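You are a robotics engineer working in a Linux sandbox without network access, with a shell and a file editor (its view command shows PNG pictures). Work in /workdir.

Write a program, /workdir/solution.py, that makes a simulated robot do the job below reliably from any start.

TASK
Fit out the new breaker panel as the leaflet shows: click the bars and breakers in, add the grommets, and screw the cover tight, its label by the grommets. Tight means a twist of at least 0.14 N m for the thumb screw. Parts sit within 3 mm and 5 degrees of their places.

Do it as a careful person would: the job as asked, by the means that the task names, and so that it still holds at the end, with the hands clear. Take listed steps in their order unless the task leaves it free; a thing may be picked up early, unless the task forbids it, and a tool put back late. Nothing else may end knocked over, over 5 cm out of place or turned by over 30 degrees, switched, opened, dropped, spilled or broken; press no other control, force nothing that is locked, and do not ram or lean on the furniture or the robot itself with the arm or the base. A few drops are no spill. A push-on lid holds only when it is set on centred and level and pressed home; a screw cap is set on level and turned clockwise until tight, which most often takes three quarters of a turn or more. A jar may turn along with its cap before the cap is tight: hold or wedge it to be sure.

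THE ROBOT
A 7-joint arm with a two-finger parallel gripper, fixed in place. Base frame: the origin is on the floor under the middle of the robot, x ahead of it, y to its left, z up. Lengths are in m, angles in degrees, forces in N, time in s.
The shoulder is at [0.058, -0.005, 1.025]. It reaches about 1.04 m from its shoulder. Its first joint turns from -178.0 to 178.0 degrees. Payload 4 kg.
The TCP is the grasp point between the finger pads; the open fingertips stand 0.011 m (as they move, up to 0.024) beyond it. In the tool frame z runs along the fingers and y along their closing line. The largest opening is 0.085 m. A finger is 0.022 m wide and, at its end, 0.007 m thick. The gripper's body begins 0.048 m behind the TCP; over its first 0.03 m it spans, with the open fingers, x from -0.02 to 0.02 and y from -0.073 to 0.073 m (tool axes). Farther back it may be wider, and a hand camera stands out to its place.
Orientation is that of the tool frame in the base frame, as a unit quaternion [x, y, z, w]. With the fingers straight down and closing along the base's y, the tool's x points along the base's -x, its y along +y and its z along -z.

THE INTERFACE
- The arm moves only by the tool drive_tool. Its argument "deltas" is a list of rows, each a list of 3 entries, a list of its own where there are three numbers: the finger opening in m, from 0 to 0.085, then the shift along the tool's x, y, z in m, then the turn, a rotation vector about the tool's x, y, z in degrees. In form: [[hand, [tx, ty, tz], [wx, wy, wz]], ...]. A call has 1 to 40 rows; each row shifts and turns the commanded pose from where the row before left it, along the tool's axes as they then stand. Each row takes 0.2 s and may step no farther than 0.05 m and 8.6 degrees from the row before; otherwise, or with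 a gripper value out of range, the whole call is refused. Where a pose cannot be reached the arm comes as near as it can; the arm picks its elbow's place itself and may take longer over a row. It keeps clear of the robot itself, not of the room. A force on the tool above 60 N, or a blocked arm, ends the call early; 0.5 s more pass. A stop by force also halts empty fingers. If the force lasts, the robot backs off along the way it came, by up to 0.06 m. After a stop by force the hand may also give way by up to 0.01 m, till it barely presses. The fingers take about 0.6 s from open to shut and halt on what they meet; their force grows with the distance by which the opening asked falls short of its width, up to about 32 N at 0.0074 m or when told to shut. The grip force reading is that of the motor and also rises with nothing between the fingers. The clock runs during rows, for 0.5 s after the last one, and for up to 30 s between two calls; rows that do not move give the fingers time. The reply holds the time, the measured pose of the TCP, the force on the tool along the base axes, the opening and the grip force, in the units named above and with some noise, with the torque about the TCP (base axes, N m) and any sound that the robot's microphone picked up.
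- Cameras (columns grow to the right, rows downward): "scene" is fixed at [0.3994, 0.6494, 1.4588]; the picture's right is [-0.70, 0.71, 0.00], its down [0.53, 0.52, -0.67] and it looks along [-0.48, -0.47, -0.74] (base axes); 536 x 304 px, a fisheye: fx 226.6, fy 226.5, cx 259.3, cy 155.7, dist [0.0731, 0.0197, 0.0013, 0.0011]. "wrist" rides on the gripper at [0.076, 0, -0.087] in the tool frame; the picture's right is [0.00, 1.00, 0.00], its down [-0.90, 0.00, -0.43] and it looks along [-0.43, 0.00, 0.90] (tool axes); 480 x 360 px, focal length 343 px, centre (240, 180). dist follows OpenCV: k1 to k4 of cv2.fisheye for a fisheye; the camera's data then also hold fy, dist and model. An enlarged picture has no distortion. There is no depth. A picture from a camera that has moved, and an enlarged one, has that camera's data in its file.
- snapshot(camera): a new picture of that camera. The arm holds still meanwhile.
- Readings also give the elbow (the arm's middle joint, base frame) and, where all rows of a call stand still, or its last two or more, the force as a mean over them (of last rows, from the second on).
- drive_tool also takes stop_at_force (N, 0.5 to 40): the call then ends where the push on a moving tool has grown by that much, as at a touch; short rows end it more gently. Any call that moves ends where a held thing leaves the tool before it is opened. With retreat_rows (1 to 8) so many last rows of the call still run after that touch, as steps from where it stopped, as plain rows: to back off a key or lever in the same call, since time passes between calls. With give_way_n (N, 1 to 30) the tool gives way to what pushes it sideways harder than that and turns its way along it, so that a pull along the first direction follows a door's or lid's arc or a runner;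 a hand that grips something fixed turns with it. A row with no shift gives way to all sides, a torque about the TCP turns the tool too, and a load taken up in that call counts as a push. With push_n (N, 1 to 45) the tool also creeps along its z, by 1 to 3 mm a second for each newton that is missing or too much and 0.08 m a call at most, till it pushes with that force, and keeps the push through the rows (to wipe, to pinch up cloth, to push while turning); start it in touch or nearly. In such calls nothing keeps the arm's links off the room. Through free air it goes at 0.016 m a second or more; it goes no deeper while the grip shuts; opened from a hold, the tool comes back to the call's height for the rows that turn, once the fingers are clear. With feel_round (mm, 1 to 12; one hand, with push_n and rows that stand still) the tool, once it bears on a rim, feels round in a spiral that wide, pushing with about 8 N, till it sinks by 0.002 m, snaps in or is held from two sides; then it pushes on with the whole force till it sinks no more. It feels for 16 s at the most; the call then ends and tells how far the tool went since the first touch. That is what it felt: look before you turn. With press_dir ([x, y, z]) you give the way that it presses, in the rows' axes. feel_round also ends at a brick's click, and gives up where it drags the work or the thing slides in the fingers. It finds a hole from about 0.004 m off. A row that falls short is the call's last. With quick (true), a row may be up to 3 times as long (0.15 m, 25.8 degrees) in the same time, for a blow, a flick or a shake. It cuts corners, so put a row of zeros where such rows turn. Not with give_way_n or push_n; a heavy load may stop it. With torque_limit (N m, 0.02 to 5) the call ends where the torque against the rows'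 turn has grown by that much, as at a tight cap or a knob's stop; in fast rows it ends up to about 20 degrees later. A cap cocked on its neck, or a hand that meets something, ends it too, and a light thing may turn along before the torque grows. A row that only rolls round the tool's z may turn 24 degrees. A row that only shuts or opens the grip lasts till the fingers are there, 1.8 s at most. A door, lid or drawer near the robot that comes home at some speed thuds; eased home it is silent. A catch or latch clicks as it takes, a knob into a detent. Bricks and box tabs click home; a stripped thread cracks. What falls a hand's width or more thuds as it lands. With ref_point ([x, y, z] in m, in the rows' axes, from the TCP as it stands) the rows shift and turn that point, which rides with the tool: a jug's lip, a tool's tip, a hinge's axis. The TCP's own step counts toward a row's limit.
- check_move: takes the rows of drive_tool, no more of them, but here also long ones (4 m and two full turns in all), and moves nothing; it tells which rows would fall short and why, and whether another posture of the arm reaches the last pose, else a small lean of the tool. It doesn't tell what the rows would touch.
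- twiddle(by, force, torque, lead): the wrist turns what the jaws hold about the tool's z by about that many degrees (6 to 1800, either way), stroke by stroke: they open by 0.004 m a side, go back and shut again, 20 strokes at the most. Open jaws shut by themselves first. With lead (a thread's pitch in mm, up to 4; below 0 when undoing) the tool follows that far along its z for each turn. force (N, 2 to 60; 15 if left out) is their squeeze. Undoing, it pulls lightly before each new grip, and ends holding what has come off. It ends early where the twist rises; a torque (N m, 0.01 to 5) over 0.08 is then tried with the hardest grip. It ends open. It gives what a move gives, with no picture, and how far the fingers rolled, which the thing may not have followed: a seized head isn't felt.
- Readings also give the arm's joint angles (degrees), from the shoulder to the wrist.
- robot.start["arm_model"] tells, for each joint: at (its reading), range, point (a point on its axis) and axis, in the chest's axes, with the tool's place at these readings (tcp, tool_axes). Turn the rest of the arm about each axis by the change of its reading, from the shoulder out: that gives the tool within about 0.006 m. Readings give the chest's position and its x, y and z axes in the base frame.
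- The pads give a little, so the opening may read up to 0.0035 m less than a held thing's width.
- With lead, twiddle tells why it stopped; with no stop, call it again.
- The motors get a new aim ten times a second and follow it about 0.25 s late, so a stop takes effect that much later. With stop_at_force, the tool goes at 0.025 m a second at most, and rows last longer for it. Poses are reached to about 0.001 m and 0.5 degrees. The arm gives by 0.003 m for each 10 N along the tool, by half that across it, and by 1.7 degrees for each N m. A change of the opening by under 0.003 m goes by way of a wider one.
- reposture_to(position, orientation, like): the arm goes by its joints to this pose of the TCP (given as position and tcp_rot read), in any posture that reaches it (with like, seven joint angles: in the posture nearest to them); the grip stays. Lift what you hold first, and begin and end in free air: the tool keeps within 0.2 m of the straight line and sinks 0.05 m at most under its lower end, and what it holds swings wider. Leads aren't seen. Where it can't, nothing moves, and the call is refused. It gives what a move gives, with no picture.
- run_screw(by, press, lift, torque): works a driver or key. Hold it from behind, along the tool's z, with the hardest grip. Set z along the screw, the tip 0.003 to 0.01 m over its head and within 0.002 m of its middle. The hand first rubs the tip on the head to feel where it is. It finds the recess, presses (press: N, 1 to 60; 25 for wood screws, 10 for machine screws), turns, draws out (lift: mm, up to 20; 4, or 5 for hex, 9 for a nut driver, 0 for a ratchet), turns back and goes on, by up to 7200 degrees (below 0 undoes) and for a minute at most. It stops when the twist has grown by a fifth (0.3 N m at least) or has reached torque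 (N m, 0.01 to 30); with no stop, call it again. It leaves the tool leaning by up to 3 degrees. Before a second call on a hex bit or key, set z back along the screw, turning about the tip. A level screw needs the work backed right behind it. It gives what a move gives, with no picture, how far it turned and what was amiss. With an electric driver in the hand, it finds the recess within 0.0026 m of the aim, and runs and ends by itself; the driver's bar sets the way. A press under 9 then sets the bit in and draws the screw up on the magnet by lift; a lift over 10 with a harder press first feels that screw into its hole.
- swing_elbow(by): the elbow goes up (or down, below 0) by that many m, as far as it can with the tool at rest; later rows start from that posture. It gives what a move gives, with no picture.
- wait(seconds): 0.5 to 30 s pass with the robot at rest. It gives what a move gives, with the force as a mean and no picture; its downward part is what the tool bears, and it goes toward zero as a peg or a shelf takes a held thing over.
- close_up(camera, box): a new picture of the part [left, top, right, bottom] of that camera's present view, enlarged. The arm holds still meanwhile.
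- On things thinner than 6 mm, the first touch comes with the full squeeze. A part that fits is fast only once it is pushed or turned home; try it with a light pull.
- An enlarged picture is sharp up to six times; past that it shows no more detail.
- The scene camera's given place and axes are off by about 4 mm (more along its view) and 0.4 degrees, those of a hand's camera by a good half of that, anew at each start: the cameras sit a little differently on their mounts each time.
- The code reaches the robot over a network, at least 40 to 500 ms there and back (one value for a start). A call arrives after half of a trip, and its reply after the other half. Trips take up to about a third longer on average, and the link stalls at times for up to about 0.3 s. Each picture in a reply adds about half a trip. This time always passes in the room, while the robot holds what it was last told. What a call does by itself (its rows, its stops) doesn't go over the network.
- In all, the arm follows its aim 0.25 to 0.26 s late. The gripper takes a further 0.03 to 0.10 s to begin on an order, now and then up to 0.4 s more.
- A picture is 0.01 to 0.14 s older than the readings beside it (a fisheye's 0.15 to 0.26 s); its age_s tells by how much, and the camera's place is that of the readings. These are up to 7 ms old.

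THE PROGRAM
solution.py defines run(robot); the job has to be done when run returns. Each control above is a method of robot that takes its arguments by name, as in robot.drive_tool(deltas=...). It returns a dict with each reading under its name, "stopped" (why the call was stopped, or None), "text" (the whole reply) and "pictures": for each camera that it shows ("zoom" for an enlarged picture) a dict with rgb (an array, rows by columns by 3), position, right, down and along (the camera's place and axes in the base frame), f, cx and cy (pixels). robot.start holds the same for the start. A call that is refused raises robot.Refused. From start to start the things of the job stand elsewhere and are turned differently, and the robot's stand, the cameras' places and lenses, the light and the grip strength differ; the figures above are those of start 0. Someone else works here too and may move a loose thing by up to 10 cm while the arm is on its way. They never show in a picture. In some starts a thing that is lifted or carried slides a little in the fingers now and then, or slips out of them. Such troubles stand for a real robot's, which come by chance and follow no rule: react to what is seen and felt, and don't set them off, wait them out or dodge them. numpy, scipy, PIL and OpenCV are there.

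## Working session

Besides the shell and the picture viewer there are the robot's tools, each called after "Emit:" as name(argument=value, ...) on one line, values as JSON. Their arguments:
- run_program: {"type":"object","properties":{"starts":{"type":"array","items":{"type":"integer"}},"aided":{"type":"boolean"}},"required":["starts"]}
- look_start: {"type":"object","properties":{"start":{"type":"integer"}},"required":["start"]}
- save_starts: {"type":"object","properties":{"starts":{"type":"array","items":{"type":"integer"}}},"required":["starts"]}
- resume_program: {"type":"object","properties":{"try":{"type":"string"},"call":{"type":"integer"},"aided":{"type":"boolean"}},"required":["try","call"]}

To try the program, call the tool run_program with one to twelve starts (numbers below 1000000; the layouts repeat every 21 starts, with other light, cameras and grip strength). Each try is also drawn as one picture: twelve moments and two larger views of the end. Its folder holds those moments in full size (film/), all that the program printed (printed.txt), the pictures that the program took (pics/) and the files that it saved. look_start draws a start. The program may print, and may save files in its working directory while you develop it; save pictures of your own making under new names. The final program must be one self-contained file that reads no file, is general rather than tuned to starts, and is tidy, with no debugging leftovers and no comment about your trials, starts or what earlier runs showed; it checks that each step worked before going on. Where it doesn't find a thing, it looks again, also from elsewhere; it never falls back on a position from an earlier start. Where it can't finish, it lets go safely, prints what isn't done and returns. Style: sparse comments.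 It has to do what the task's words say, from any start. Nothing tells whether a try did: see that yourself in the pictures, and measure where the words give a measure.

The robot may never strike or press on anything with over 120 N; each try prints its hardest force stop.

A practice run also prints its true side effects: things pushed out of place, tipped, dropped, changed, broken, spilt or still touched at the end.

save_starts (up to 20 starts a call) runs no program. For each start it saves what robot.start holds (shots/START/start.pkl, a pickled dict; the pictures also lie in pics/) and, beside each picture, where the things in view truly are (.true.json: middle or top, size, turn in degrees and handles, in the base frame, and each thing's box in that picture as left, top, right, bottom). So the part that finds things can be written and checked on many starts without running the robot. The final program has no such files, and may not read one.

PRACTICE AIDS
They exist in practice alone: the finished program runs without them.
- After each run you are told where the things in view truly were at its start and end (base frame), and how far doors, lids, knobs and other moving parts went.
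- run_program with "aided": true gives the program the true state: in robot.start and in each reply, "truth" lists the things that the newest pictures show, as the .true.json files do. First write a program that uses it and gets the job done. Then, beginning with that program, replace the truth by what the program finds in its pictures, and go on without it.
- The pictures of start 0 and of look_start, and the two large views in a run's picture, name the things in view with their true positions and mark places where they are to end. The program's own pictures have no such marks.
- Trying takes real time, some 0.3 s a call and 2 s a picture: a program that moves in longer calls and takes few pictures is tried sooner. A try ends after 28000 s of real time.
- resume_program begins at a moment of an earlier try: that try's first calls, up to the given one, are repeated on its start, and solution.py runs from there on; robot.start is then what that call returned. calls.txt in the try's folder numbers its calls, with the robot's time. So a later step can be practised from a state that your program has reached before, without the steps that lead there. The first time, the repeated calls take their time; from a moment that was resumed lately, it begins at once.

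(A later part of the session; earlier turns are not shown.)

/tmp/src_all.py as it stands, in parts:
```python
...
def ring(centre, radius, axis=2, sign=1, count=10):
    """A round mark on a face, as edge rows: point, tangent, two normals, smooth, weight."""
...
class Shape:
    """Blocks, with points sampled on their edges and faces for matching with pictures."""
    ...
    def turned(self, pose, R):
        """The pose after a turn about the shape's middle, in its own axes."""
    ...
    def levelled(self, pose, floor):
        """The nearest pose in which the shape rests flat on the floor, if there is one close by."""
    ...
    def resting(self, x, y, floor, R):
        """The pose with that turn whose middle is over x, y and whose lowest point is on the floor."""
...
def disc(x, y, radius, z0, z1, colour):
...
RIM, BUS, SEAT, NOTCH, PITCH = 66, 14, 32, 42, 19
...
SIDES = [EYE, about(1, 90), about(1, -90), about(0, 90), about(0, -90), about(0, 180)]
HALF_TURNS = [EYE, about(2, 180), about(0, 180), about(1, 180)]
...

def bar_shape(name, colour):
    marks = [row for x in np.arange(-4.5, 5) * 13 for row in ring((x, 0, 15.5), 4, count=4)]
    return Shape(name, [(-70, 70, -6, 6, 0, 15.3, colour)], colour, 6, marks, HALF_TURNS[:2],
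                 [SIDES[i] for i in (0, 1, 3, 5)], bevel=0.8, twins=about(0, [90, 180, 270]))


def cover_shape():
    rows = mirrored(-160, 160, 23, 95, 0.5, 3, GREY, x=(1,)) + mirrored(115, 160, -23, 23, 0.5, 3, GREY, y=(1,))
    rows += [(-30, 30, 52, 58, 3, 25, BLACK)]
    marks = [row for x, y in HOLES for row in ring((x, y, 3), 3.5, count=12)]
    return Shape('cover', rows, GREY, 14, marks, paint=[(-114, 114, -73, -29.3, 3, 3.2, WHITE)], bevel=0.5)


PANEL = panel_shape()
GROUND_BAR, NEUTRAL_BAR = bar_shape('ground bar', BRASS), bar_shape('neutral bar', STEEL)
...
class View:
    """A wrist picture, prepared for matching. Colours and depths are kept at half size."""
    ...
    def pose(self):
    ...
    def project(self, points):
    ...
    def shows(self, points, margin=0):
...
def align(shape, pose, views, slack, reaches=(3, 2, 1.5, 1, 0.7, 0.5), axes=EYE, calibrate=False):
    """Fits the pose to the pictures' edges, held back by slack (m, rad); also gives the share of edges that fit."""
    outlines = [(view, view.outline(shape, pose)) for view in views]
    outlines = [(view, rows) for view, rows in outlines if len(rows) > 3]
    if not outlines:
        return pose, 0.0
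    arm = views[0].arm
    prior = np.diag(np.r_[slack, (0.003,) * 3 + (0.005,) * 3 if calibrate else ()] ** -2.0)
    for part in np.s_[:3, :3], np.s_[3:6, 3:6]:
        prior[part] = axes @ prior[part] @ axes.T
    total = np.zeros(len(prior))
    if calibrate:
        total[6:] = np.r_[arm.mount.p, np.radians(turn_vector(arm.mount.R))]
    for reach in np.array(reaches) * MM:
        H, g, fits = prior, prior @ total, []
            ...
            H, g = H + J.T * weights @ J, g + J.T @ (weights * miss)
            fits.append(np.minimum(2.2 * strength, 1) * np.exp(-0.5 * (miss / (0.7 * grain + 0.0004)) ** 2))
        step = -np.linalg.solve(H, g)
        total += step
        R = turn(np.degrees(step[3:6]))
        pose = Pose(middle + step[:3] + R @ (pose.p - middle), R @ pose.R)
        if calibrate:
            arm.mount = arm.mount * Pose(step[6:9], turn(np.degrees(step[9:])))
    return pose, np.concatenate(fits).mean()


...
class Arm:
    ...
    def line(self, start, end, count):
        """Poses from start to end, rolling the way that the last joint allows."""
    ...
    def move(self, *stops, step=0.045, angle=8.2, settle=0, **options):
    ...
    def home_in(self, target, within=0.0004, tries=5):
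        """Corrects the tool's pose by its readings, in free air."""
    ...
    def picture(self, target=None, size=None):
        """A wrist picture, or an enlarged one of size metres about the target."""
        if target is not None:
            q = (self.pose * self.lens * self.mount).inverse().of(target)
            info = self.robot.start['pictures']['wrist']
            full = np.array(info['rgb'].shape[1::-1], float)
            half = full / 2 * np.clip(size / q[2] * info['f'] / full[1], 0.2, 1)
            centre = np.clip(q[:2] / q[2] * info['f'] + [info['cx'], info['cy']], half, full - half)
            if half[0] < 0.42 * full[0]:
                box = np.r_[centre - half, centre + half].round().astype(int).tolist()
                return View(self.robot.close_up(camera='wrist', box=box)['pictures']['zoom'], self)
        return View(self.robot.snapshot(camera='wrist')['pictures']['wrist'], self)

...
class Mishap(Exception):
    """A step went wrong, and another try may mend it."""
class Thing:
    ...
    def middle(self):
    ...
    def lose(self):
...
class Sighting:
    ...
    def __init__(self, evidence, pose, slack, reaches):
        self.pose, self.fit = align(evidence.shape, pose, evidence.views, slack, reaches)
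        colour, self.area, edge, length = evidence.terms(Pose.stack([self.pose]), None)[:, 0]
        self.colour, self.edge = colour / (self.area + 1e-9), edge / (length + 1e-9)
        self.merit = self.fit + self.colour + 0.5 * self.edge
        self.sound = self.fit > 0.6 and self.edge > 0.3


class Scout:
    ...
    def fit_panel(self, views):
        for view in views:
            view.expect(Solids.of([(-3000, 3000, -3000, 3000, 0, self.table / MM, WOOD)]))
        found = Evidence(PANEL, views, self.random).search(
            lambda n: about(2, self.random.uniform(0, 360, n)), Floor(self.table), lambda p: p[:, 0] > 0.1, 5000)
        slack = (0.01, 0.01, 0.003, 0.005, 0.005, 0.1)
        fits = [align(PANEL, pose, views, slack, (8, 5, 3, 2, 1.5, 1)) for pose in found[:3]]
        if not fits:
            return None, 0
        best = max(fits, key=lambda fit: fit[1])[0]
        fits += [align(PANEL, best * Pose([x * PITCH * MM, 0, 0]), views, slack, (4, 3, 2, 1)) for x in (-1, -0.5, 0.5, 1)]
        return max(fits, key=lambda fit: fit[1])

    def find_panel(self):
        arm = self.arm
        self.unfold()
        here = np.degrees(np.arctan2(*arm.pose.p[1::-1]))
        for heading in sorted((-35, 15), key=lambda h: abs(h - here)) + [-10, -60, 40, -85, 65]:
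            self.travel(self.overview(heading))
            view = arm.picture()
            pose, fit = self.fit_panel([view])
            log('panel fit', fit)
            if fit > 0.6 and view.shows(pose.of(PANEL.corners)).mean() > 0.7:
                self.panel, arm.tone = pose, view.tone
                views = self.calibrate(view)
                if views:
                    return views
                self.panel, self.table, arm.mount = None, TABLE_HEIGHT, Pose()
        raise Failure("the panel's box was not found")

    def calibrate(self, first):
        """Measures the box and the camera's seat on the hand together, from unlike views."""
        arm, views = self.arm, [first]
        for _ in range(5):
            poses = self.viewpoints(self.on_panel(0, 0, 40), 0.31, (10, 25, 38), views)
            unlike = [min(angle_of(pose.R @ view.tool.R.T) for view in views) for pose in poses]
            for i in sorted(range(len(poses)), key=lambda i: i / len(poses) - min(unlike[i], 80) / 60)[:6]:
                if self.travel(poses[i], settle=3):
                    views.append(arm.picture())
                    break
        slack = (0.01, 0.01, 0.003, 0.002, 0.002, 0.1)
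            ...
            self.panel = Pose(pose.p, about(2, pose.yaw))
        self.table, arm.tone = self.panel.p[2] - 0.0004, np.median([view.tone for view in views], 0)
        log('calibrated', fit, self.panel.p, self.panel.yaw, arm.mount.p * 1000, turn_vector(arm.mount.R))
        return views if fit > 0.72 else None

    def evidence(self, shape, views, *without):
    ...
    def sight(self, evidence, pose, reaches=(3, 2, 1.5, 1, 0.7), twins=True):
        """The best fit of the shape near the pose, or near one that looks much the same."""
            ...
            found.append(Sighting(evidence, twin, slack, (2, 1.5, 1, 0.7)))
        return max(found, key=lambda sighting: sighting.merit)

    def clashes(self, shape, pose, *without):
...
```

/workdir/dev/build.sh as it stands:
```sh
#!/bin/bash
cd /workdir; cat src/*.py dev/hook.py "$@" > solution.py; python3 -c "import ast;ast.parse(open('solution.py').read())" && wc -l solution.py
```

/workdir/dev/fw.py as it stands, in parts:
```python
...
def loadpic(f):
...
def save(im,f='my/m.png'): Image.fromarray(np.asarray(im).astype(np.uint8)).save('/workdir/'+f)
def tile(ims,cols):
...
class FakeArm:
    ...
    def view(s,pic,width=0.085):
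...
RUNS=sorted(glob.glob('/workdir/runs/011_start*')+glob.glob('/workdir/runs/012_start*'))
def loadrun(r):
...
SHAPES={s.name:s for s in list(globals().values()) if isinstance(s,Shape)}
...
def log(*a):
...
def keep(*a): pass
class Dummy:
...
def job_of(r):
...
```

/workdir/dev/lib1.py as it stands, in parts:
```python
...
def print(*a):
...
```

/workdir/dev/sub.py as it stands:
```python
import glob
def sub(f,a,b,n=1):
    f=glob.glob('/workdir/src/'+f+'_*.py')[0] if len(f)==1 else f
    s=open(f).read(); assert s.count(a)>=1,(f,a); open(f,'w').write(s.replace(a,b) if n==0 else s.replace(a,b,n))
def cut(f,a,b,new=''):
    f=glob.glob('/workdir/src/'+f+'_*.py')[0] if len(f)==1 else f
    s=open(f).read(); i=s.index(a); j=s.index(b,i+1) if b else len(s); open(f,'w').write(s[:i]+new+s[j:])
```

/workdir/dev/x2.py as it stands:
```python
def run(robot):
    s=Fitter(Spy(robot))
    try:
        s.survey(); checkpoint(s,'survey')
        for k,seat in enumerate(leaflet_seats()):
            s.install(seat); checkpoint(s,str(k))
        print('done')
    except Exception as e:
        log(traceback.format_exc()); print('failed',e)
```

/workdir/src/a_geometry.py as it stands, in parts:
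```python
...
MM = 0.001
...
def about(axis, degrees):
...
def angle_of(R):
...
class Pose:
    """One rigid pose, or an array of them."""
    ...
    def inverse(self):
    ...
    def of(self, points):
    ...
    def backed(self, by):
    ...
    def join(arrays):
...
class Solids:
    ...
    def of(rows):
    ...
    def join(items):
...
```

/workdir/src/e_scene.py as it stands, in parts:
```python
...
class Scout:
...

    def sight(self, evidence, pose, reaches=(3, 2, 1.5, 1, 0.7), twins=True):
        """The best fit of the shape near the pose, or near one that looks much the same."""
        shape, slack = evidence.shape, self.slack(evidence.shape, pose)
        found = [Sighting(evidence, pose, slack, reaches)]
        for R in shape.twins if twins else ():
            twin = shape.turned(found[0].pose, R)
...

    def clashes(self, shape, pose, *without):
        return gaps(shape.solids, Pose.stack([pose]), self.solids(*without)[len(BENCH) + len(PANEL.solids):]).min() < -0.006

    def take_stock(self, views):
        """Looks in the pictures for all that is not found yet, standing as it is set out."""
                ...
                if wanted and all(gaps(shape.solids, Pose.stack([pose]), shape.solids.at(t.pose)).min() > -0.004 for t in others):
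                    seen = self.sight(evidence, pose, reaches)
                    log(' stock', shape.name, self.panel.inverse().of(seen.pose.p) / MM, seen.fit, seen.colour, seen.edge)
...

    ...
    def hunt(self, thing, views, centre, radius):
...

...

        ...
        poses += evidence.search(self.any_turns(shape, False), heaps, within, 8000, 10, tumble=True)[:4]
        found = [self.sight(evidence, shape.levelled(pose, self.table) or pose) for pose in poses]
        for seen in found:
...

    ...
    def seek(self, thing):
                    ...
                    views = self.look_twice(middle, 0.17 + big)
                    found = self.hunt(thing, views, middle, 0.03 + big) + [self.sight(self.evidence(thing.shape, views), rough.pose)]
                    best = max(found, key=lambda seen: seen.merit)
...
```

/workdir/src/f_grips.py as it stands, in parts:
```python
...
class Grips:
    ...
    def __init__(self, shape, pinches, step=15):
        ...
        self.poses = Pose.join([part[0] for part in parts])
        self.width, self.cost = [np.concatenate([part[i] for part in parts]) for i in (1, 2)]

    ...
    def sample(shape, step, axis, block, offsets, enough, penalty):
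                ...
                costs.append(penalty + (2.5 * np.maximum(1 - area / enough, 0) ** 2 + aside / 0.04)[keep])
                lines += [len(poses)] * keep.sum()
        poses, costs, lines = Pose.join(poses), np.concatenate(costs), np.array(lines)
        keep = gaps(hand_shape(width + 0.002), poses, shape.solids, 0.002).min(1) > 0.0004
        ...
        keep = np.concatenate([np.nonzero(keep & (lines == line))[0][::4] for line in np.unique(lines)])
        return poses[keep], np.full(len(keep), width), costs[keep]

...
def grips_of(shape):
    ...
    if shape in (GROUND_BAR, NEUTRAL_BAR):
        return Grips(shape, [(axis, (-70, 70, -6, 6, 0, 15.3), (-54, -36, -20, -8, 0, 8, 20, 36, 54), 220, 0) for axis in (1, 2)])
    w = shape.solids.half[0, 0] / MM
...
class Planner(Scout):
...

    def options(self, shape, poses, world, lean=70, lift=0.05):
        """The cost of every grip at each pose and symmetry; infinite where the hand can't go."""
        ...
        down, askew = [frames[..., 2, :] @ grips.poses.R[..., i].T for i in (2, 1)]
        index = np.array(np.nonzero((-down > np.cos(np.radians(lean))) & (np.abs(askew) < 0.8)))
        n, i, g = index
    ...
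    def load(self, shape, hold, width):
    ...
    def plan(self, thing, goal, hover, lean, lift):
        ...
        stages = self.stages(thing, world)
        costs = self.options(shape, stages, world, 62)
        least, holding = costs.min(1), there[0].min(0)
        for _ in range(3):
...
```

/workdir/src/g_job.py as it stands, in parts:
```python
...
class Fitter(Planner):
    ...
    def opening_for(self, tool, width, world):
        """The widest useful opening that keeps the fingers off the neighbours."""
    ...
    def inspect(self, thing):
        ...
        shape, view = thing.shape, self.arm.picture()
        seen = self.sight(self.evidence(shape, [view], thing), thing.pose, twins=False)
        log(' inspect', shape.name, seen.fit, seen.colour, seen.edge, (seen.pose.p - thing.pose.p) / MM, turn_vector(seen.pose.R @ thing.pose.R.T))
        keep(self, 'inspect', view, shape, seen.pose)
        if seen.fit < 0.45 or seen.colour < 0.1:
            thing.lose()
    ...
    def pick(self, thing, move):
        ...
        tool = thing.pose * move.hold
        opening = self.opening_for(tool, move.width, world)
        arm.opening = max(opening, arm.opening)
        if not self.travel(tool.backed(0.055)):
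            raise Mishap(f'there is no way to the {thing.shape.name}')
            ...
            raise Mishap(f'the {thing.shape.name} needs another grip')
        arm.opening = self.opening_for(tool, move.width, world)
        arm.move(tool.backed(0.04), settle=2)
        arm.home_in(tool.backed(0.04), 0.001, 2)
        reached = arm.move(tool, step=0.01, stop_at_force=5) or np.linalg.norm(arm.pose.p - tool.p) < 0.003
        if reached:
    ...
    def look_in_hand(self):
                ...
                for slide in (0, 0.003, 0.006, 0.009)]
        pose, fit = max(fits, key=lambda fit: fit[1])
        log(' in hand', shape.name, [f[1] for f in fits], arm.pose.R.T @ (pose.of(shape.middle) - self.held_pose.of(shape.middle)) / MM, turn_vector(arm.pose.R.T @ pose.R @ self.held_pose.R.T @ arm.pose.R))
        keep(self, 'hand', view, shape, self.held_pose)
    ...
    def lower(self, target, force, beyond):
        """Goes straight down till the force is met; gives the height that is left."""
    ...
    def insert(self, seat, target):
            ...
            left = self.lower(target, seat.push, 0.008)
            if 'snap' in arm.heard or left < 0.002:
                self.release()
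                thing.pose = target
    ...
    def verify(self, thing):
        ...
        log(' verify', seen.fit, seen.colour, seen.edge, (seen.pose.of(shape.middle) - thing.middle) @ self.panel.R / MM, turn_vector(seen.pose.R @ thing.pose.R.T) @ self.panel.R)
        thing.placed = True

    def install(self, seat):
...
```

View /workdir/my/m.png

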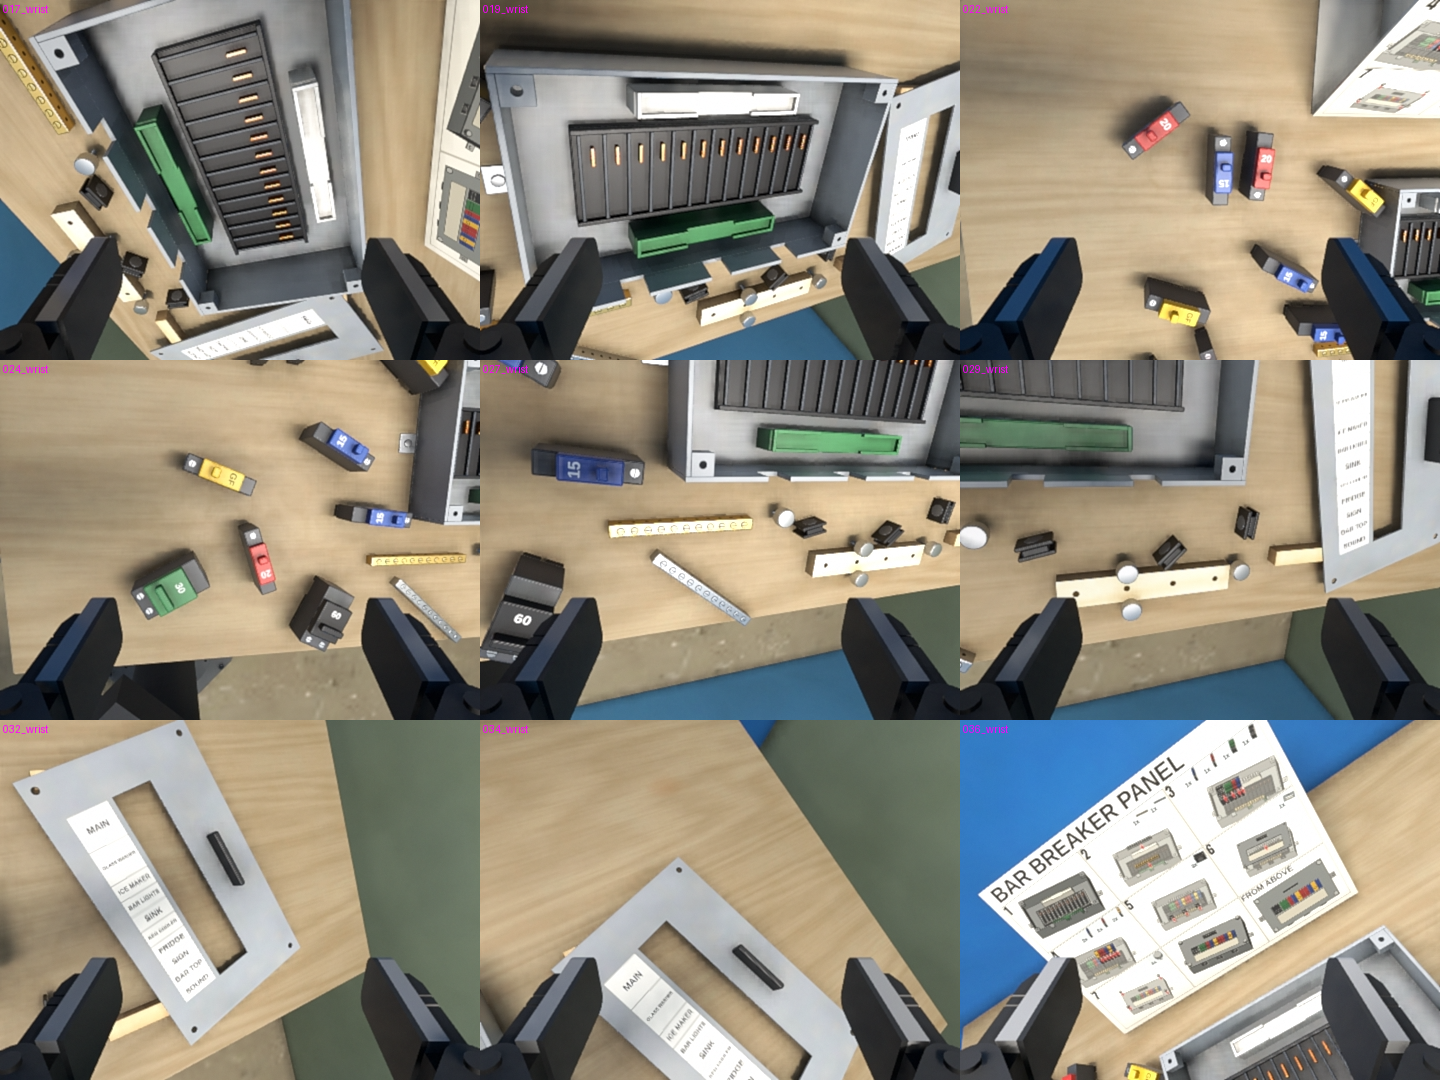

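```bash
cd /workdir; head -48 runs/013_start44/calls.txt | tr '\n' ';'; wc -l runs/013_start44/calls.txt; cat runs/013_start44/pics/042_wrist.json | head -c 600; cd runs/013_start44/pics; d=$PWD; cd /workdir; python3 dev/mont.py 3 1 $d/{042,051,061,069,078,086,146,150,159}_wrist.png
```

```text
1 5.1 s drive_tool;2 6.7 s reposture_to;3 9.1 s drive_tool;4 9.7 s snapshot;5 14.8 s drive_tool;6 15.5 s snapshot;7 19.7 s drive_tool;8 20.3 s snapshot;9 24.4 s drive_tool;10 24.9 s snapshot;11 30.0 s drive_tool;12 30.6 s snapshot;13 39.0 s drive_tool;14 39.5 s snapshot;15 44.2 s drive_tool;16 44.8 s snapshot;17 47.8 s drive_tool;18 48.3 s snapshot;19 51.6 s drive_tool;20 52.2 s snapshot;21 55.2 s drive_tool;22 55.8 s snapshot;23 59.5 s drive_tool;24 60.1 s snapshot;25 62.6 s drive_tool;26 63.2 s snapshot;27 66.5 s drive_tool;28 67.0 s snapshot;29 96.4 s drive_tool;30 109.1 s drive_tool;31 109.7 s snapshot;32 111.8 s drive_tool;33 114.5 s drive_tool;34 115.9 s drive_tool;35 117.2 s drive_tool;36 126.5 s drive_tool;37 127.8 s drive_tool;38 128.4 s snapshot;39 130.4 s drive_tool;40 131.9 s drive_tool;41 133.8 s drive_tool;42 135.3 s drive_tool;43 137.4 s drive_tool;44 139.4 s drive_tool;45 148.5 s drive_tool;46 149.2 s snapshot;47 151.4 s drive_tool;48 154.0 s drive_tool;250 runs/013_start44/calls.txt
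{"position": [0.3165, -0.397, 0.8561], "right": [-0.9982, -0.0609, 0.0005], "down": [-0.034, 0.5642, 0.8249], "along": [-0.0505, 0.8233, -0.5653], "f": 343.1, "cx": 240.0, "cy": 180.0, "age_s": 0.037}
```

View /workdir/my/m.png

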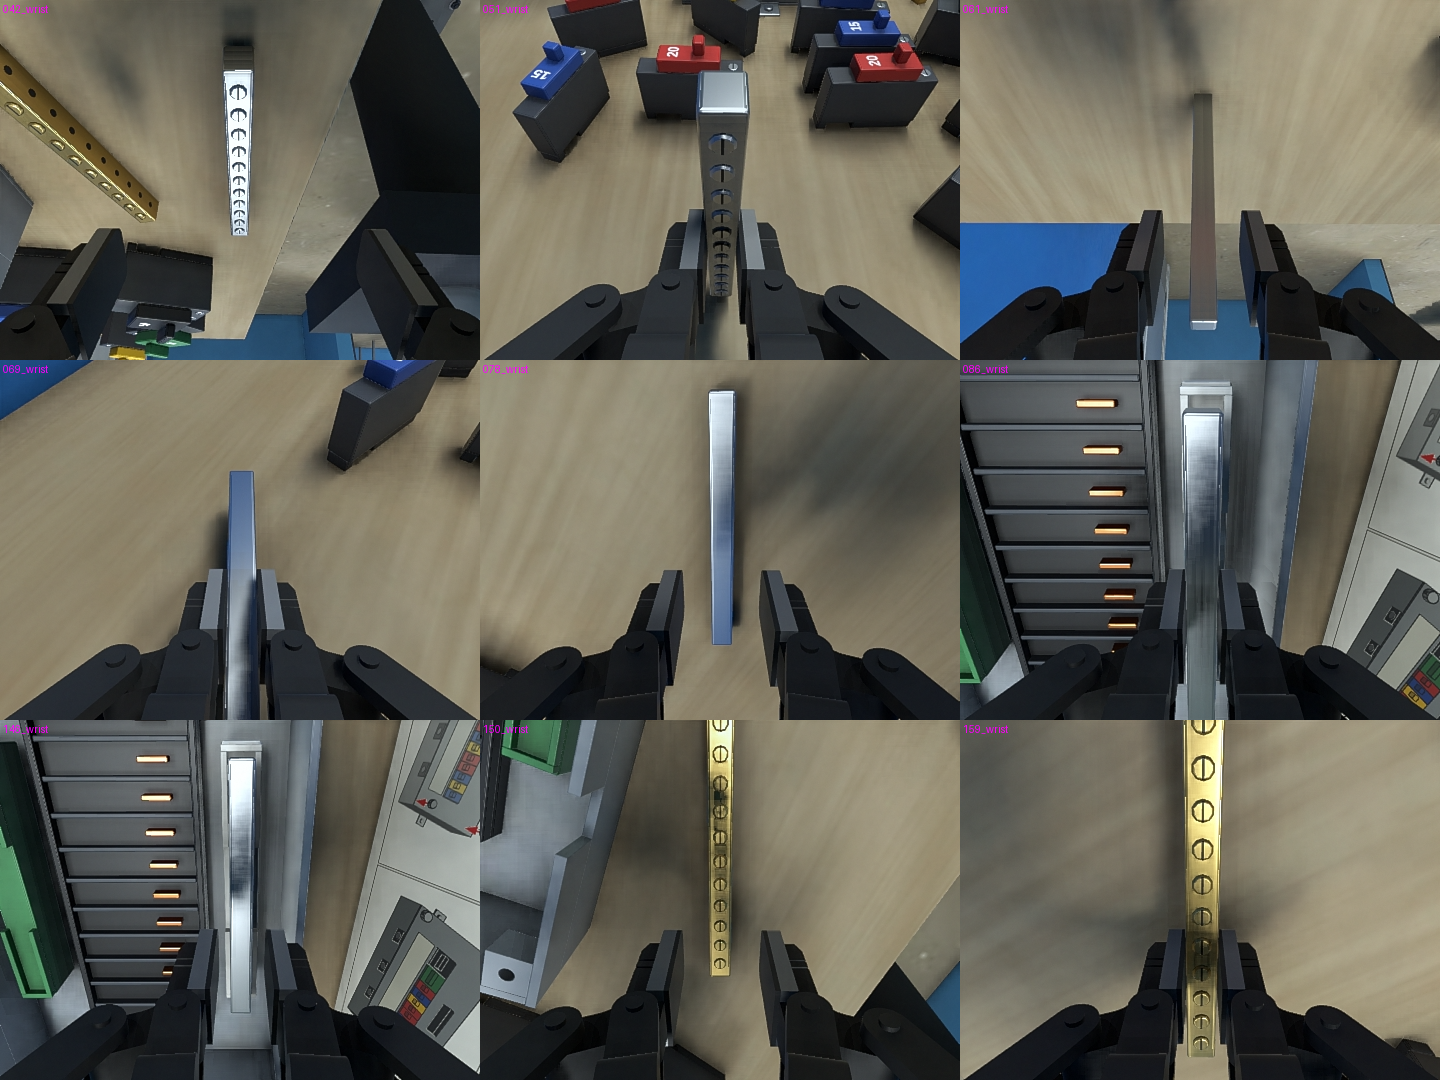

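```bash
cd /workdir/dev; export OMP_NUM_THREADS=1; cat t4.py | head -12; cat >> fw.py <<'E'
def picfiles(r):
    calls=[l.split() for l in open(r+'/calls.txt') if l.split()[0].isdigit()]
    calls=[int(c[0]) for c in calls if c[3] in ('snapshot','close_up')]
    fs=sorted([f for f in glob.glob(r+'/pics/*.png') if not f.split('/')[-1].startswith('000')],key=lambda f:int(f.split('/')[-1].split('_')[0]))
    return dict(zip(calls[len(calls)-len(fs):],fs))
def keeps(r):
    out=[]; f=open(r+'/keep.pkl','rb'); pf=picfiles(r)
    while True:
        try: d=pickle.load(f)
        except EOFError: return out
        d['run']=r; d['file']=pf.get(d['call']); out.append(d)
def job_from(d,n=None):
    s=Fitter(Dummy(0)); a=s.arm
    s.panel,s.table,a.mount,a.tone,a.opening,a.width,s.surveyed=Pose(*d['panel']),d['table'],Pose(*d['mount']),d['tone'],d['opening'],d['width'],True
    a.shoulder,a.upper,a.fore,a.wrist=d['arm']; a.lens=Pose(*d['lens']); a.pose=a.aim=Pose(*d['tool'])
    for t,(n,p,placed) in zip(s.things,d['things']): t.pose,t.placed=p and Pose(*p),placed
    return s
def view_of(d,s=None):
    s=s or job_from(d); return View(loadpic(d['file']),s.arm)
def ortho2(view,pose,origin,u,v,ulim,vlim,k=8):
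    U,V=np.meshgrid(np.arange(ulim[0],ulim[1],1/k),np.arange(vlim[1],vlim[0],-1/k))
    P=(np.array(origin)+U[...,None]*np.array(u)+V[...,None]*np.array(v))*MM
    px=view.project(pose.of(P.reshape(-1,3)))[0].reshape(U.shape+(2,)).astype(np.float32)
    im=cv2.remap(view.rgb,px,None,cv2.INTER_CUBIC)
    for x in range(int(np.ceil(ulim[0]/5)*5),int(ulim[1]),5):
        cv2.line(im,(int((x-ulim[0])*k),0),(int((x-ulim[0])*k),10 if x%10==0 else 5),(255,0,255))
        if x%10==0: cv2.putText(im,str(x),(int((x-ulim[0])*k)+2,18),0,.35,(255,0,255))
    for y in range(int(np.ceil(vlim[0]/5)*5),int(vlim[1]),5):
        cv2.line(im,(0,int((vlim[1]-y)*k)),(10,int((vlim[1]-y)*k)),(255,0,255)); cv2.putText(im,str(y),(12,int((vlim[1]-y)*k)+3),0,.35,(255,0,255))
    return im
E
cat > t12.py <<'E'
from fw import *
ims=[]
K=keeps('/workdir/runs/013_start44'); K0=keeps('/workdir/runs/013_start0')
for d in (K[0],K[7],K[8],K0[0]):
    v=view_of(d); sh=SHAPES[d['shape']]; p=Pose(*d['pose'])
    if p.R[2,2]<0: p=sh.turned(p,about(0,180))
    ims.append(ortho2(v,p,(0,0,15.3),(1,0,0),(0,1,0),(-76,76),(-10,10),9))
d=K[0]; s=job_from(d); v=view_of(d); p=[t for t in s.things if t.shape is GROUND_BAR][0].pose; p=GROUND_BAR.turned(p,about(0,180))
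y=np.sign(p.inverse().of(v.pose.p)[1])*6
ims.append(ortho2(v,p,(0,y,0),(1,0,0),(0,0,1),(-76,76),(-3,20),9))
save(tile(ims,1))
E
python3 t12.py
```

```text
from fw import *
def ortho(v,frame,xr,yr,z,res):
    X,Y=np.meshgrid(np.arange(xr[0],xr[1],res)+res/2,np.arange(yr[1],yr[0],-res)-res/2)
    uv=v.project(frame.of(np.dstack([X,Y,0*X+z])*MM))[0].astype(np.float32)
    return cv2.remap(v.rgb,uv,None,cv2.INTER_CUBIC)
def grid(im,xr,yr,res,step):
    im=im.copy()
    for x in range(int(np.ceil(xr[0]/step))*step,int(xr[1]),step):
        k=int((x-xr[0])/res); im[::4,k]=(0,255,255); cv2.putText(im,str(x),(k+1,10),0,0.35,(255,0,255),1)
    for y in range(int(np.ceil(yr[0]/step)+1)*step,int(yr[1]),step):
        k=int((yr[1]-y)/res); im[k,::4]=(0,255,255); cv2.putText(im,str(y),(0,k-1),0,0.35,(255,0,255),1)
    return im
```

View /workdir/my/m.png

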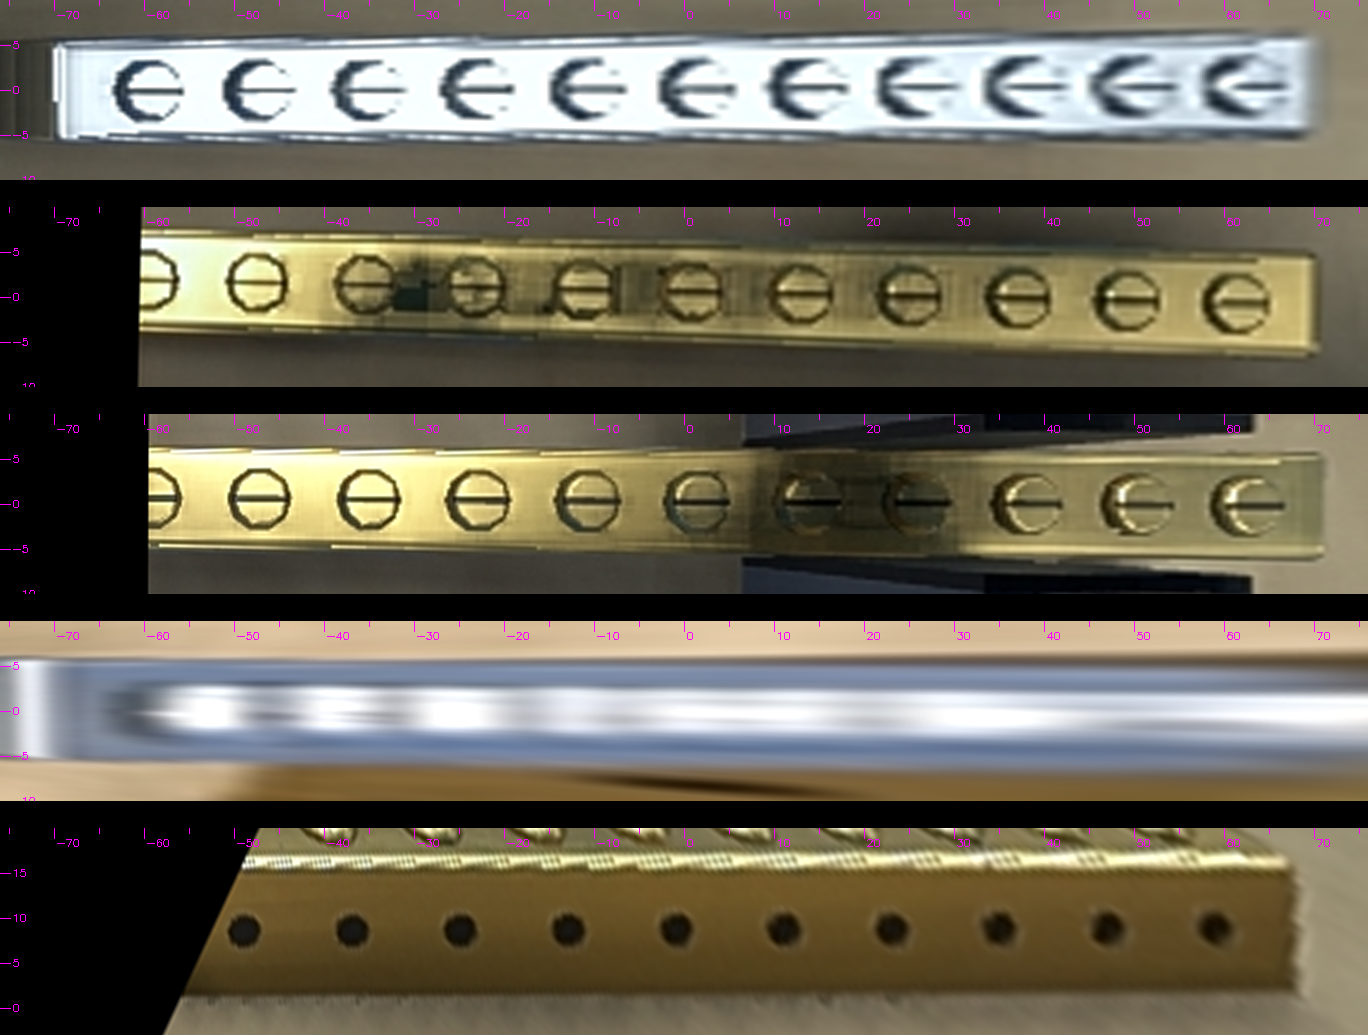

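```bash
cd /workdir/dev; export OMP_NUM_THREADS=1; python3 - <<'E'
from sub import *
cut('b','def bar_shape','def cover_shape','''def bar_shape(name, colour):
    xs = np.arange(-60, 61, 12)
    marks = [row for x in xs for side in (1, -1) for row in ring((x, 6 * side, 7), 1.8, 1, side, 4)]
    return Shape(name, [(-70, 70, -6, 6, 0, 14, colour)], colour, 6, marks, HALF_TURNS[:2], [SIDES[i] for i in (0, 1, 3, 5)],
                 [disc(x, 0, 3.4, 14, 15.6, colour) for x in xs], 0.8, about(0, [90, 180, 270]))


''')
sub('f',"(-70, 70, -6, 6, 0, 15.3)","(-70, 70, -6, 6, 0, 14)")
sub('c',"""also gives the share of edges that fit.\"\"\"""","""also tells how well each edge point fits.\"\"\"""")
sub('c',"        return pose, 0.0\n","        return pose, np.zeros(1)\n")
sub('c',"return pose, np.concatenate(fits).mean()","return pose, np.concatenate(fits)")
sub('e',"""        self.pose, self.fit = align(evidence.shape, pose, evidence.views, slack, reaches)
""","""        shape = evidence.shape
        self.pose, fits = align(shape, pose, evidence.views, slack, reaches)
""")
sub('e',"""        self.colour, self.edge = colour / (self.area + 1e-9), edge / (length + 1e-9)
        self.merit = self.fit + self.colour + 0.5 * self.edge
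        self.sound = self.fit > 0.6 and self.edge > 0.3""","""        self.fit, self.colour, self.edge = fits.mean(), colour / (self.area + 1e-9), edge / (length + 1e-9)
        self.merit = np.sum(fits - 0.4) / len(shape.edges) + 0.5 * colour / shape.skin[:, 6].sum()
        self.sound = self.fit > 0.58 and self.edge > 0.28""")
cut('e',"        if not fits:\n","    def find_panel","""        if not fits:
            return None, 0
        best = max(fits, key=lambda fit: fit[1].mean())[0]
        fits += [align(PANEL, best * Pose([x * PITCH * MM, 0, 0]), views, slack, (4, 3, 2, 1)) for x in (-1, -0.5, 0.5, 1)]
        return max(((pose, fit.mean()) for pose, fit in fits), key=lambda fit: fit[1])

""")
sub('e',"log('calibrated', fit,","log('calibrated', fit.mean(),")
sub('e',"return views if fit > 0.72","return views if fit.mean() > 0.72")
sub('g',"""        pose, fit = max(fits, key=lambda fit: fit[1])
        log(' in hand', shape.name, [f[1] for f in fits]""","""        pose, fit = max(((pose, fit.mean()) for pose, fit in fits), key=lambda fit: fit[1])
        log(' in hand', shape.name, [f[1].mean() for f in fits]""")
sub('e',"""        return max(found, key=lambda sighting: sighting.merit)""","""        log('   twins', [f.merit for f in found], [f.fit for f in found], [f.edge for f in found])
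        return max(found, key=lambda sighting: sighting.merit)""")
E
cat > t13.py <<'E'
from fw import *
for r in RUNS:
    a,vs,P=loadrun(r); s=job_of(r)
    for t in s.things:
        if t.shape in (GROUND_BAR,NEUTRAL_BAR):
            use=[v for v in vs if v.shows(t.middle)]
            s.sight(s.evidence(t.shape,use,t),t.shape.resting(*t.middle[:2],s.table,t.pose.R))
for d in keeps('/workdir/runs/013_start44')[:14]+keeps('/workdir/runs/013_start0')[:16]:
    s=job_from(d); sh=SHAPES[d['shape']]; t=next(t for t in s.things if t.shape is sh); p=Pose(*d['pose'])
    if d['kind']=='inspect':
        print(d['file'][-25:],p.R[2].round(),end=''); s.sight(s.evidence(sh,[view_of(d,s)],t),sh.levelled(p,s.table) or p)
E
python3 t13.py
```

```text
   twins [1.6 1.12 1.21 0.867] [0.692 0.585 0.73 0.559] [0.455 0.39 0.481 0.352]
   twins [0.839 0.715 0.722 0.424] [0.68 0.663 0.783 0.524] [0.433 0.425 0.459 0.397]
   twins [1.69 1.19 1.15 0.862] [0.756 0.627 0.749 0.557] [0.51 0.41 0.506 0.347]
   twins [1.26 0.984 0.977 0.787] [0.759 0.654 0.807 0.695] [0.484 0.363 0.461 0.381]
   twins [1.71 1.13 1.17 0.95] [0.756 0.607 0.76 0.568] [0.452 0.388 0.461 0.345]
   twins [0.732 0.451 0.508 0.436] [0.744 0.575 0.761 0.545] [0.522 0.381 0.571 0.446]
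   twins [2.05 1.56 1.48 1.28] [0.736 0.614 0.745 0.609] [0.514 0.42 0.505 0.413]
   twins [0.516 0.545 0.437 0.476] [0.645 0.656 0.71 0.721] [0.38 0.376 0.415 0.424]
   twins [1.34 1.03 0.951 0.8] [0.73 0.62 0.726 0.597] [0.489 0.411 0.487 0.405]
   twins [0.799 0.736 0.622 0.653] [0.674 0.631 0.701 0.68] [0.436 0.409 0.459 0.439]
   twins [1.43 0.814 1.11 0.555] [0.718 0.536 0.789 0.468] [0.481 0.407 0.519 0.301]
   twins [1.03 0.779 0.876 0.663] [0.663 0.569 0.738 0.584] [0.475 0.406 0.5 0.413]
   twins [1.72 1.35 1.23 1.09] [0.722 0.639 0.73 0.596] [0.514 0.429 0.505 0.427]
   twins [0.578 0.2 0.536 0.312] [0.624 0.384 0.774 0.485] [0.563 0.324 0.614 0.452]
   twins [1.1 0.732 0.738 0.539] [0.72 0.614 0.698 0.525] [0.535 0.43 0.536 0.368]
   twins [0.947 0.691 0.769 0.523] [0.771 0.654 0.846 0.636] [0.479 0.4 0.5 0.376]
   twins [0.929 0.598 0.662 0.655] [0.699 0.578 0.723 0.614] [0.497 0.333 0.476 0.384]
   twins [0.662 0.175 0.526 0.375] [0.701 0.391 0.768 0.549] [0.523 0.278 0.56 0.449]
   twins [1.38 1.14 1 0.895] [0.73 0.64 0.762 0.628] [0.458 0.431 0.491 0.368]
   twins [1.28 1.09 0.926 0.656] [0.75 0.685 0.775 0.598] [0.439 0.392 0.461 0.367]
   twins [1 0.513 0.852 0.384] [0.673 0.478 0.772 0.439] [0.505 0.468 0.57 0.37]
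   twins [0.817 0.505 0.573 0.395] [0.691 0.559 0.675 0.562] [0.438 0.308 0.441 0.319]
tart44/pics/042_wrist.png [-0. -0. -1.]   twins [0.118 0.0839 0.268 0.0601] [0.748 0.464 0.823 0.425] [0.643 0.327 0.488 0.206]
tart44/pics/061_wrist.png [-1. -0.  0.]   twins [0.0254 0.0434 0.107 0.0686] [0.411 0.457 0.92 0.522] [0.273 0.207 0.422 0.238]
tart44/pics/078_wrist.png [-0. -0.  1.]   twins [0.128 0.0141 0.178 0.0478] [0.489 0.297 0.942 0.31] [0.371 0.302 0.502 0.265]
tart44/pics/150_wrist.png [-0. -0. -1.]   twins [0.133 0.144 0.261 0.131] [0.751 0.56 0.791 0.506] [0.434 0.319 0.525 0.265]
tart44/pics/168_wrist.png [ 0. -0. -1.]   twins [0.0477 0.0117 0.142 0.0156] [0.84 0.527 0.749 0.534] [0.458 0.199 0.352 0.243]
tart44/pics/180_wrist.png [-0.  0. -1.]   twins [0.0645 0.0319 0.151 0.0261] [0.881 0.565 0.765 0.538] [0.461 0.258 0.423 0.236]
tart44/pics/193_wrist.png [-0.  0. -1.]   twins [0.0664 0.018 0.156 0.0343] [0.919 0.517 0.773 0.54] [0.501 0.281 0.372 0.216]
tart44/pics/205_wrist.png [-0.  0. -1.]   twins [0.0523 0.0211 0.148 0.0128] [0.861 0.534 0.759 0.517] [0.452 0.271 0.354 0.207]
tart44/pics/217_wrist.png [ 0. -0. -1.]   twins [0.0643 0.0301 0.155 0.0204] [0.899 0.553 0.777 0.538] [0.485 0.228 0.378 0.27]
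start0/pics/041_wrist.png [-0. -0. -1.]   twins [0.0541 0.162 0.144 0.112] [0.643 0.702 0.674 0.685] [0.57 0.506 0.207 0.378]
start0/pics/065_wrist.png [-0.  0. -1.]   twins [0.109 0.0432 0.0447 -0.00206] [0.69 0.37 0.386 0.283] [0.583 0.248 0.304 0.181]
start0/pics/082_wrist.png [1. 0. 0.]   twins [0.201 0.0745 0.141 0.187] [0.727 0.473 0.949 0.713] [0.38 0.139 0.505 0.241]
start0/pics/100_wrist.png [-0. -0.  1.]   twins [0.344 0.153 0.18 0.136] [0.904 0.493 0.861 0.455] [0.706 0.349 0.56 0.307]
start0/pics/125_wrist.png [ 0. -0. -1.]   twins [0.13 0.117 0.278 0.127] [0.68 0.504 0.803 0.502] [0.408 0.246 0.498 0.344]
start0/pics/143_wrist.png [ 0. -0. -1.]   twins [0.076 0.00838 0.167 0.0395] [0.899 0.486 0.786 0.547] [0.541 0.2 0.392 0.286]
start0/pics/155_wrist.png [-0.  0. -1.]   twins [0.0752 0.0143 0.179 0.0391] [0.893 0.48 0.801 0.542] [0.523 0.19 0.417 0.32]
start0/pics/167_wrist.png [-0.  0. -1.]   twins [0.074 0.0213 0.169 0.0579] [0.892 0.499 0.789 0.572] [0.518 0.197 0.394 0.342]
start0/pics/179_wrist.png [-0. -0. -1.]   twins [0.0819 0.00941 0.178 0.0486] [0.912 0.475 0.803 0.559] [0.558 0.189 0.44 0.36]
start0/pics/191_wrist.png [-0.  0. -1.]   twins [0.0786 0.0213 0.18 0.0479] [0.9 0.496 0.799 0.546] [0.528 0.21 0.4 0.324]
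start0/pics/203_wrist.png [-0.  0. -1.]   twins [0.0796 0.0413 0.18 0.0134] [0.916 0.545 0.806 0.489] [0.544 0.303 0.379 0.201]
```

```bash
cd /workdir/dev; export OMP_NUM_THREADS=1; python3 - <<'E'
from sub import *
sub('e',"""        log('   twins', [f.merit for f in found], [f.fit for f in found], [f.edge for f in found])
""","")
sub('e',"""    def sight(self, evidence, pose, reaches=(3, 2, 1.5, 1, 0.7), twins=True):
        \"\"\"The best fit of the shape near the pose, or near one that looks much the same.\"\"\"""","""    def sight(self, evidence, pose, twins=(), reaches=(3, 2, 1.5, 1, 0.7)):
        \"\"\"The best fit of the shape near the pose, or near a turn of it that looks much the same.\"\"\"""")
sub('e',"for R in shape.twins if twins else ():","for R in twins:")
sub('e',"seen = self.sight(evidence, pose, reaches)","seen = self.sight(evidence, pose, [R for R in shape.twins if R[2, 2] > 0.9], reaches)")
sub('e',"self.sight(evidence, shape.levelled(pose, self.table) or pose) for","self.sight(evidence, shape.levelled(pose, self.table) or pose, shape.twins) for")
sub('e',"views), rough.pose)]","views), rough.pose, thing.shape.twins)]")
sub('g',", twins=False)",")",0)
cut('e',"    def clashes(","    def take_stock")
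sub('g',"if seen.fit < 0.45 or seen.colour < 0.1:","if seen.fit < 0.45 or seen.edge < 0.25 and seen.colour < 0.2:")
sub('g',"""        opening = self.opening_for(tool, move.width, world)
        arm.opening = max(opening, arm.opening)
""","""        arm.opening = self.opening_for(tool, move.width, world)
""")
sub('g',"""        arm.opening = self.opening_for(tool, move.width, world)
        arm.move(tool.backed(0.04), settle=2)
        arm.home_in(tool.backed(0.04), 0.001, 2)
""","""        arm.opening = opening = self.opening_for(tool, move.width, world)
        arm.aim = arm.pose
        arm.move(tool.backed(0.04), settle=1)
""")
sub('f',"self.width, self.cost = [np.concatenate([part[i] for part in parts]) for i in (1, 2)]","self.width, self.cost, self.central = [np.concatenate([part[i] for part in parts]) for i in (1, 2, 3)]")
sub('f',"lines += [len(poses)] * keep.sum()","lines += [(len(poses), offset == 0)] * keep.sum()")
sub('f',"poses, costs, lines = Pose.join(poses), np.concatenate(costs), np.array(lines)","poses, costs, (lines, central) = Pose.join(poses), np.concatenate(costs), np.array(lines).T")
sub('f',"np.full(len(keep), width), costs[keep]","np.full(len(keep), width), costs[keep], central[keep] > 0")
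sub('f',"lean=70, lift=0.05):","lean=70, lift=0.05, among=True):")
sub('f',"(np.abs(askew) < 0.8)))","(np.abs(askew) < 0.8) & among))")
sub('f',"""        costs = self.options(shape, stages, world, 62)
""","""        among = grips_of(shape).central & (grips_of(shape).cost < 1.2)
        for ends in here, there[0]:
            among[np.argsort(ends.min(0))[:120]] = True
        costs = self.options(shape, stages, world, 62, 0.03, among)
""")
sub('g',"""            if 'snap' in arm.heard or left < 0.002:
""","""            if seat.clicks and 'snap' not in arm.heard and left < 0.0025:
                left = self.lower(target, 2 * seat.push, 0.014)
            if 'snap' in arm.heard or left < (0.0006 if seat.clicks else 0.002):
""")
sub('g',"""        thing.placed = True
""","""        off, twist = seen.pose.of(shape.middle) - thing.middle, angle_of(seen.pose.R @ thing.pose.R.T)
        if seen.fit < 0.4 or np.linalg.norm(off) > 0.0028 or twist > 4:
            thing.lose()
            raise Mishap(f'the {shape.name} is not in its place')
        thing.placed = True
""")
E
python3 t11.py 0 | grep -v "^move" ; ./build.sh dev/x2.py
```

```text
main breaker 5624 1.715752363204956
red breaker 6534 1.5498723983764648
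ground bar 8960 0.8648812770843506
grommet 2172 0.25513768196105957
thumb screw 2544 0.2125687599182129
cover 1708 1.3622231483459473
/workdir/runs/011_start0 0.4208091729038235 0.3144609514709259 0.30740008080154074
   1.7s
   2.7s
   2.1s
   4.5s
   2.4s
  no way 3.25 0.044 [-0.9 0.0 73.6] [28.3 40.8 0.0 96.9 6.8 27.8 -17.9] [5.1 71.7 0.0 20.9 11.7 77.9 -51.4] 0.0111 0.803
  no way 3.25 0.044 [-0.9 0.0 73.6] [28.3 40.8 0.0 96.9 6.8 27.8 -17.9] [5.1 71.7 0.0 20.9 11.7 77.9 -51.4] 0.0111 0.803
   6.1s
1599 solution.py
```

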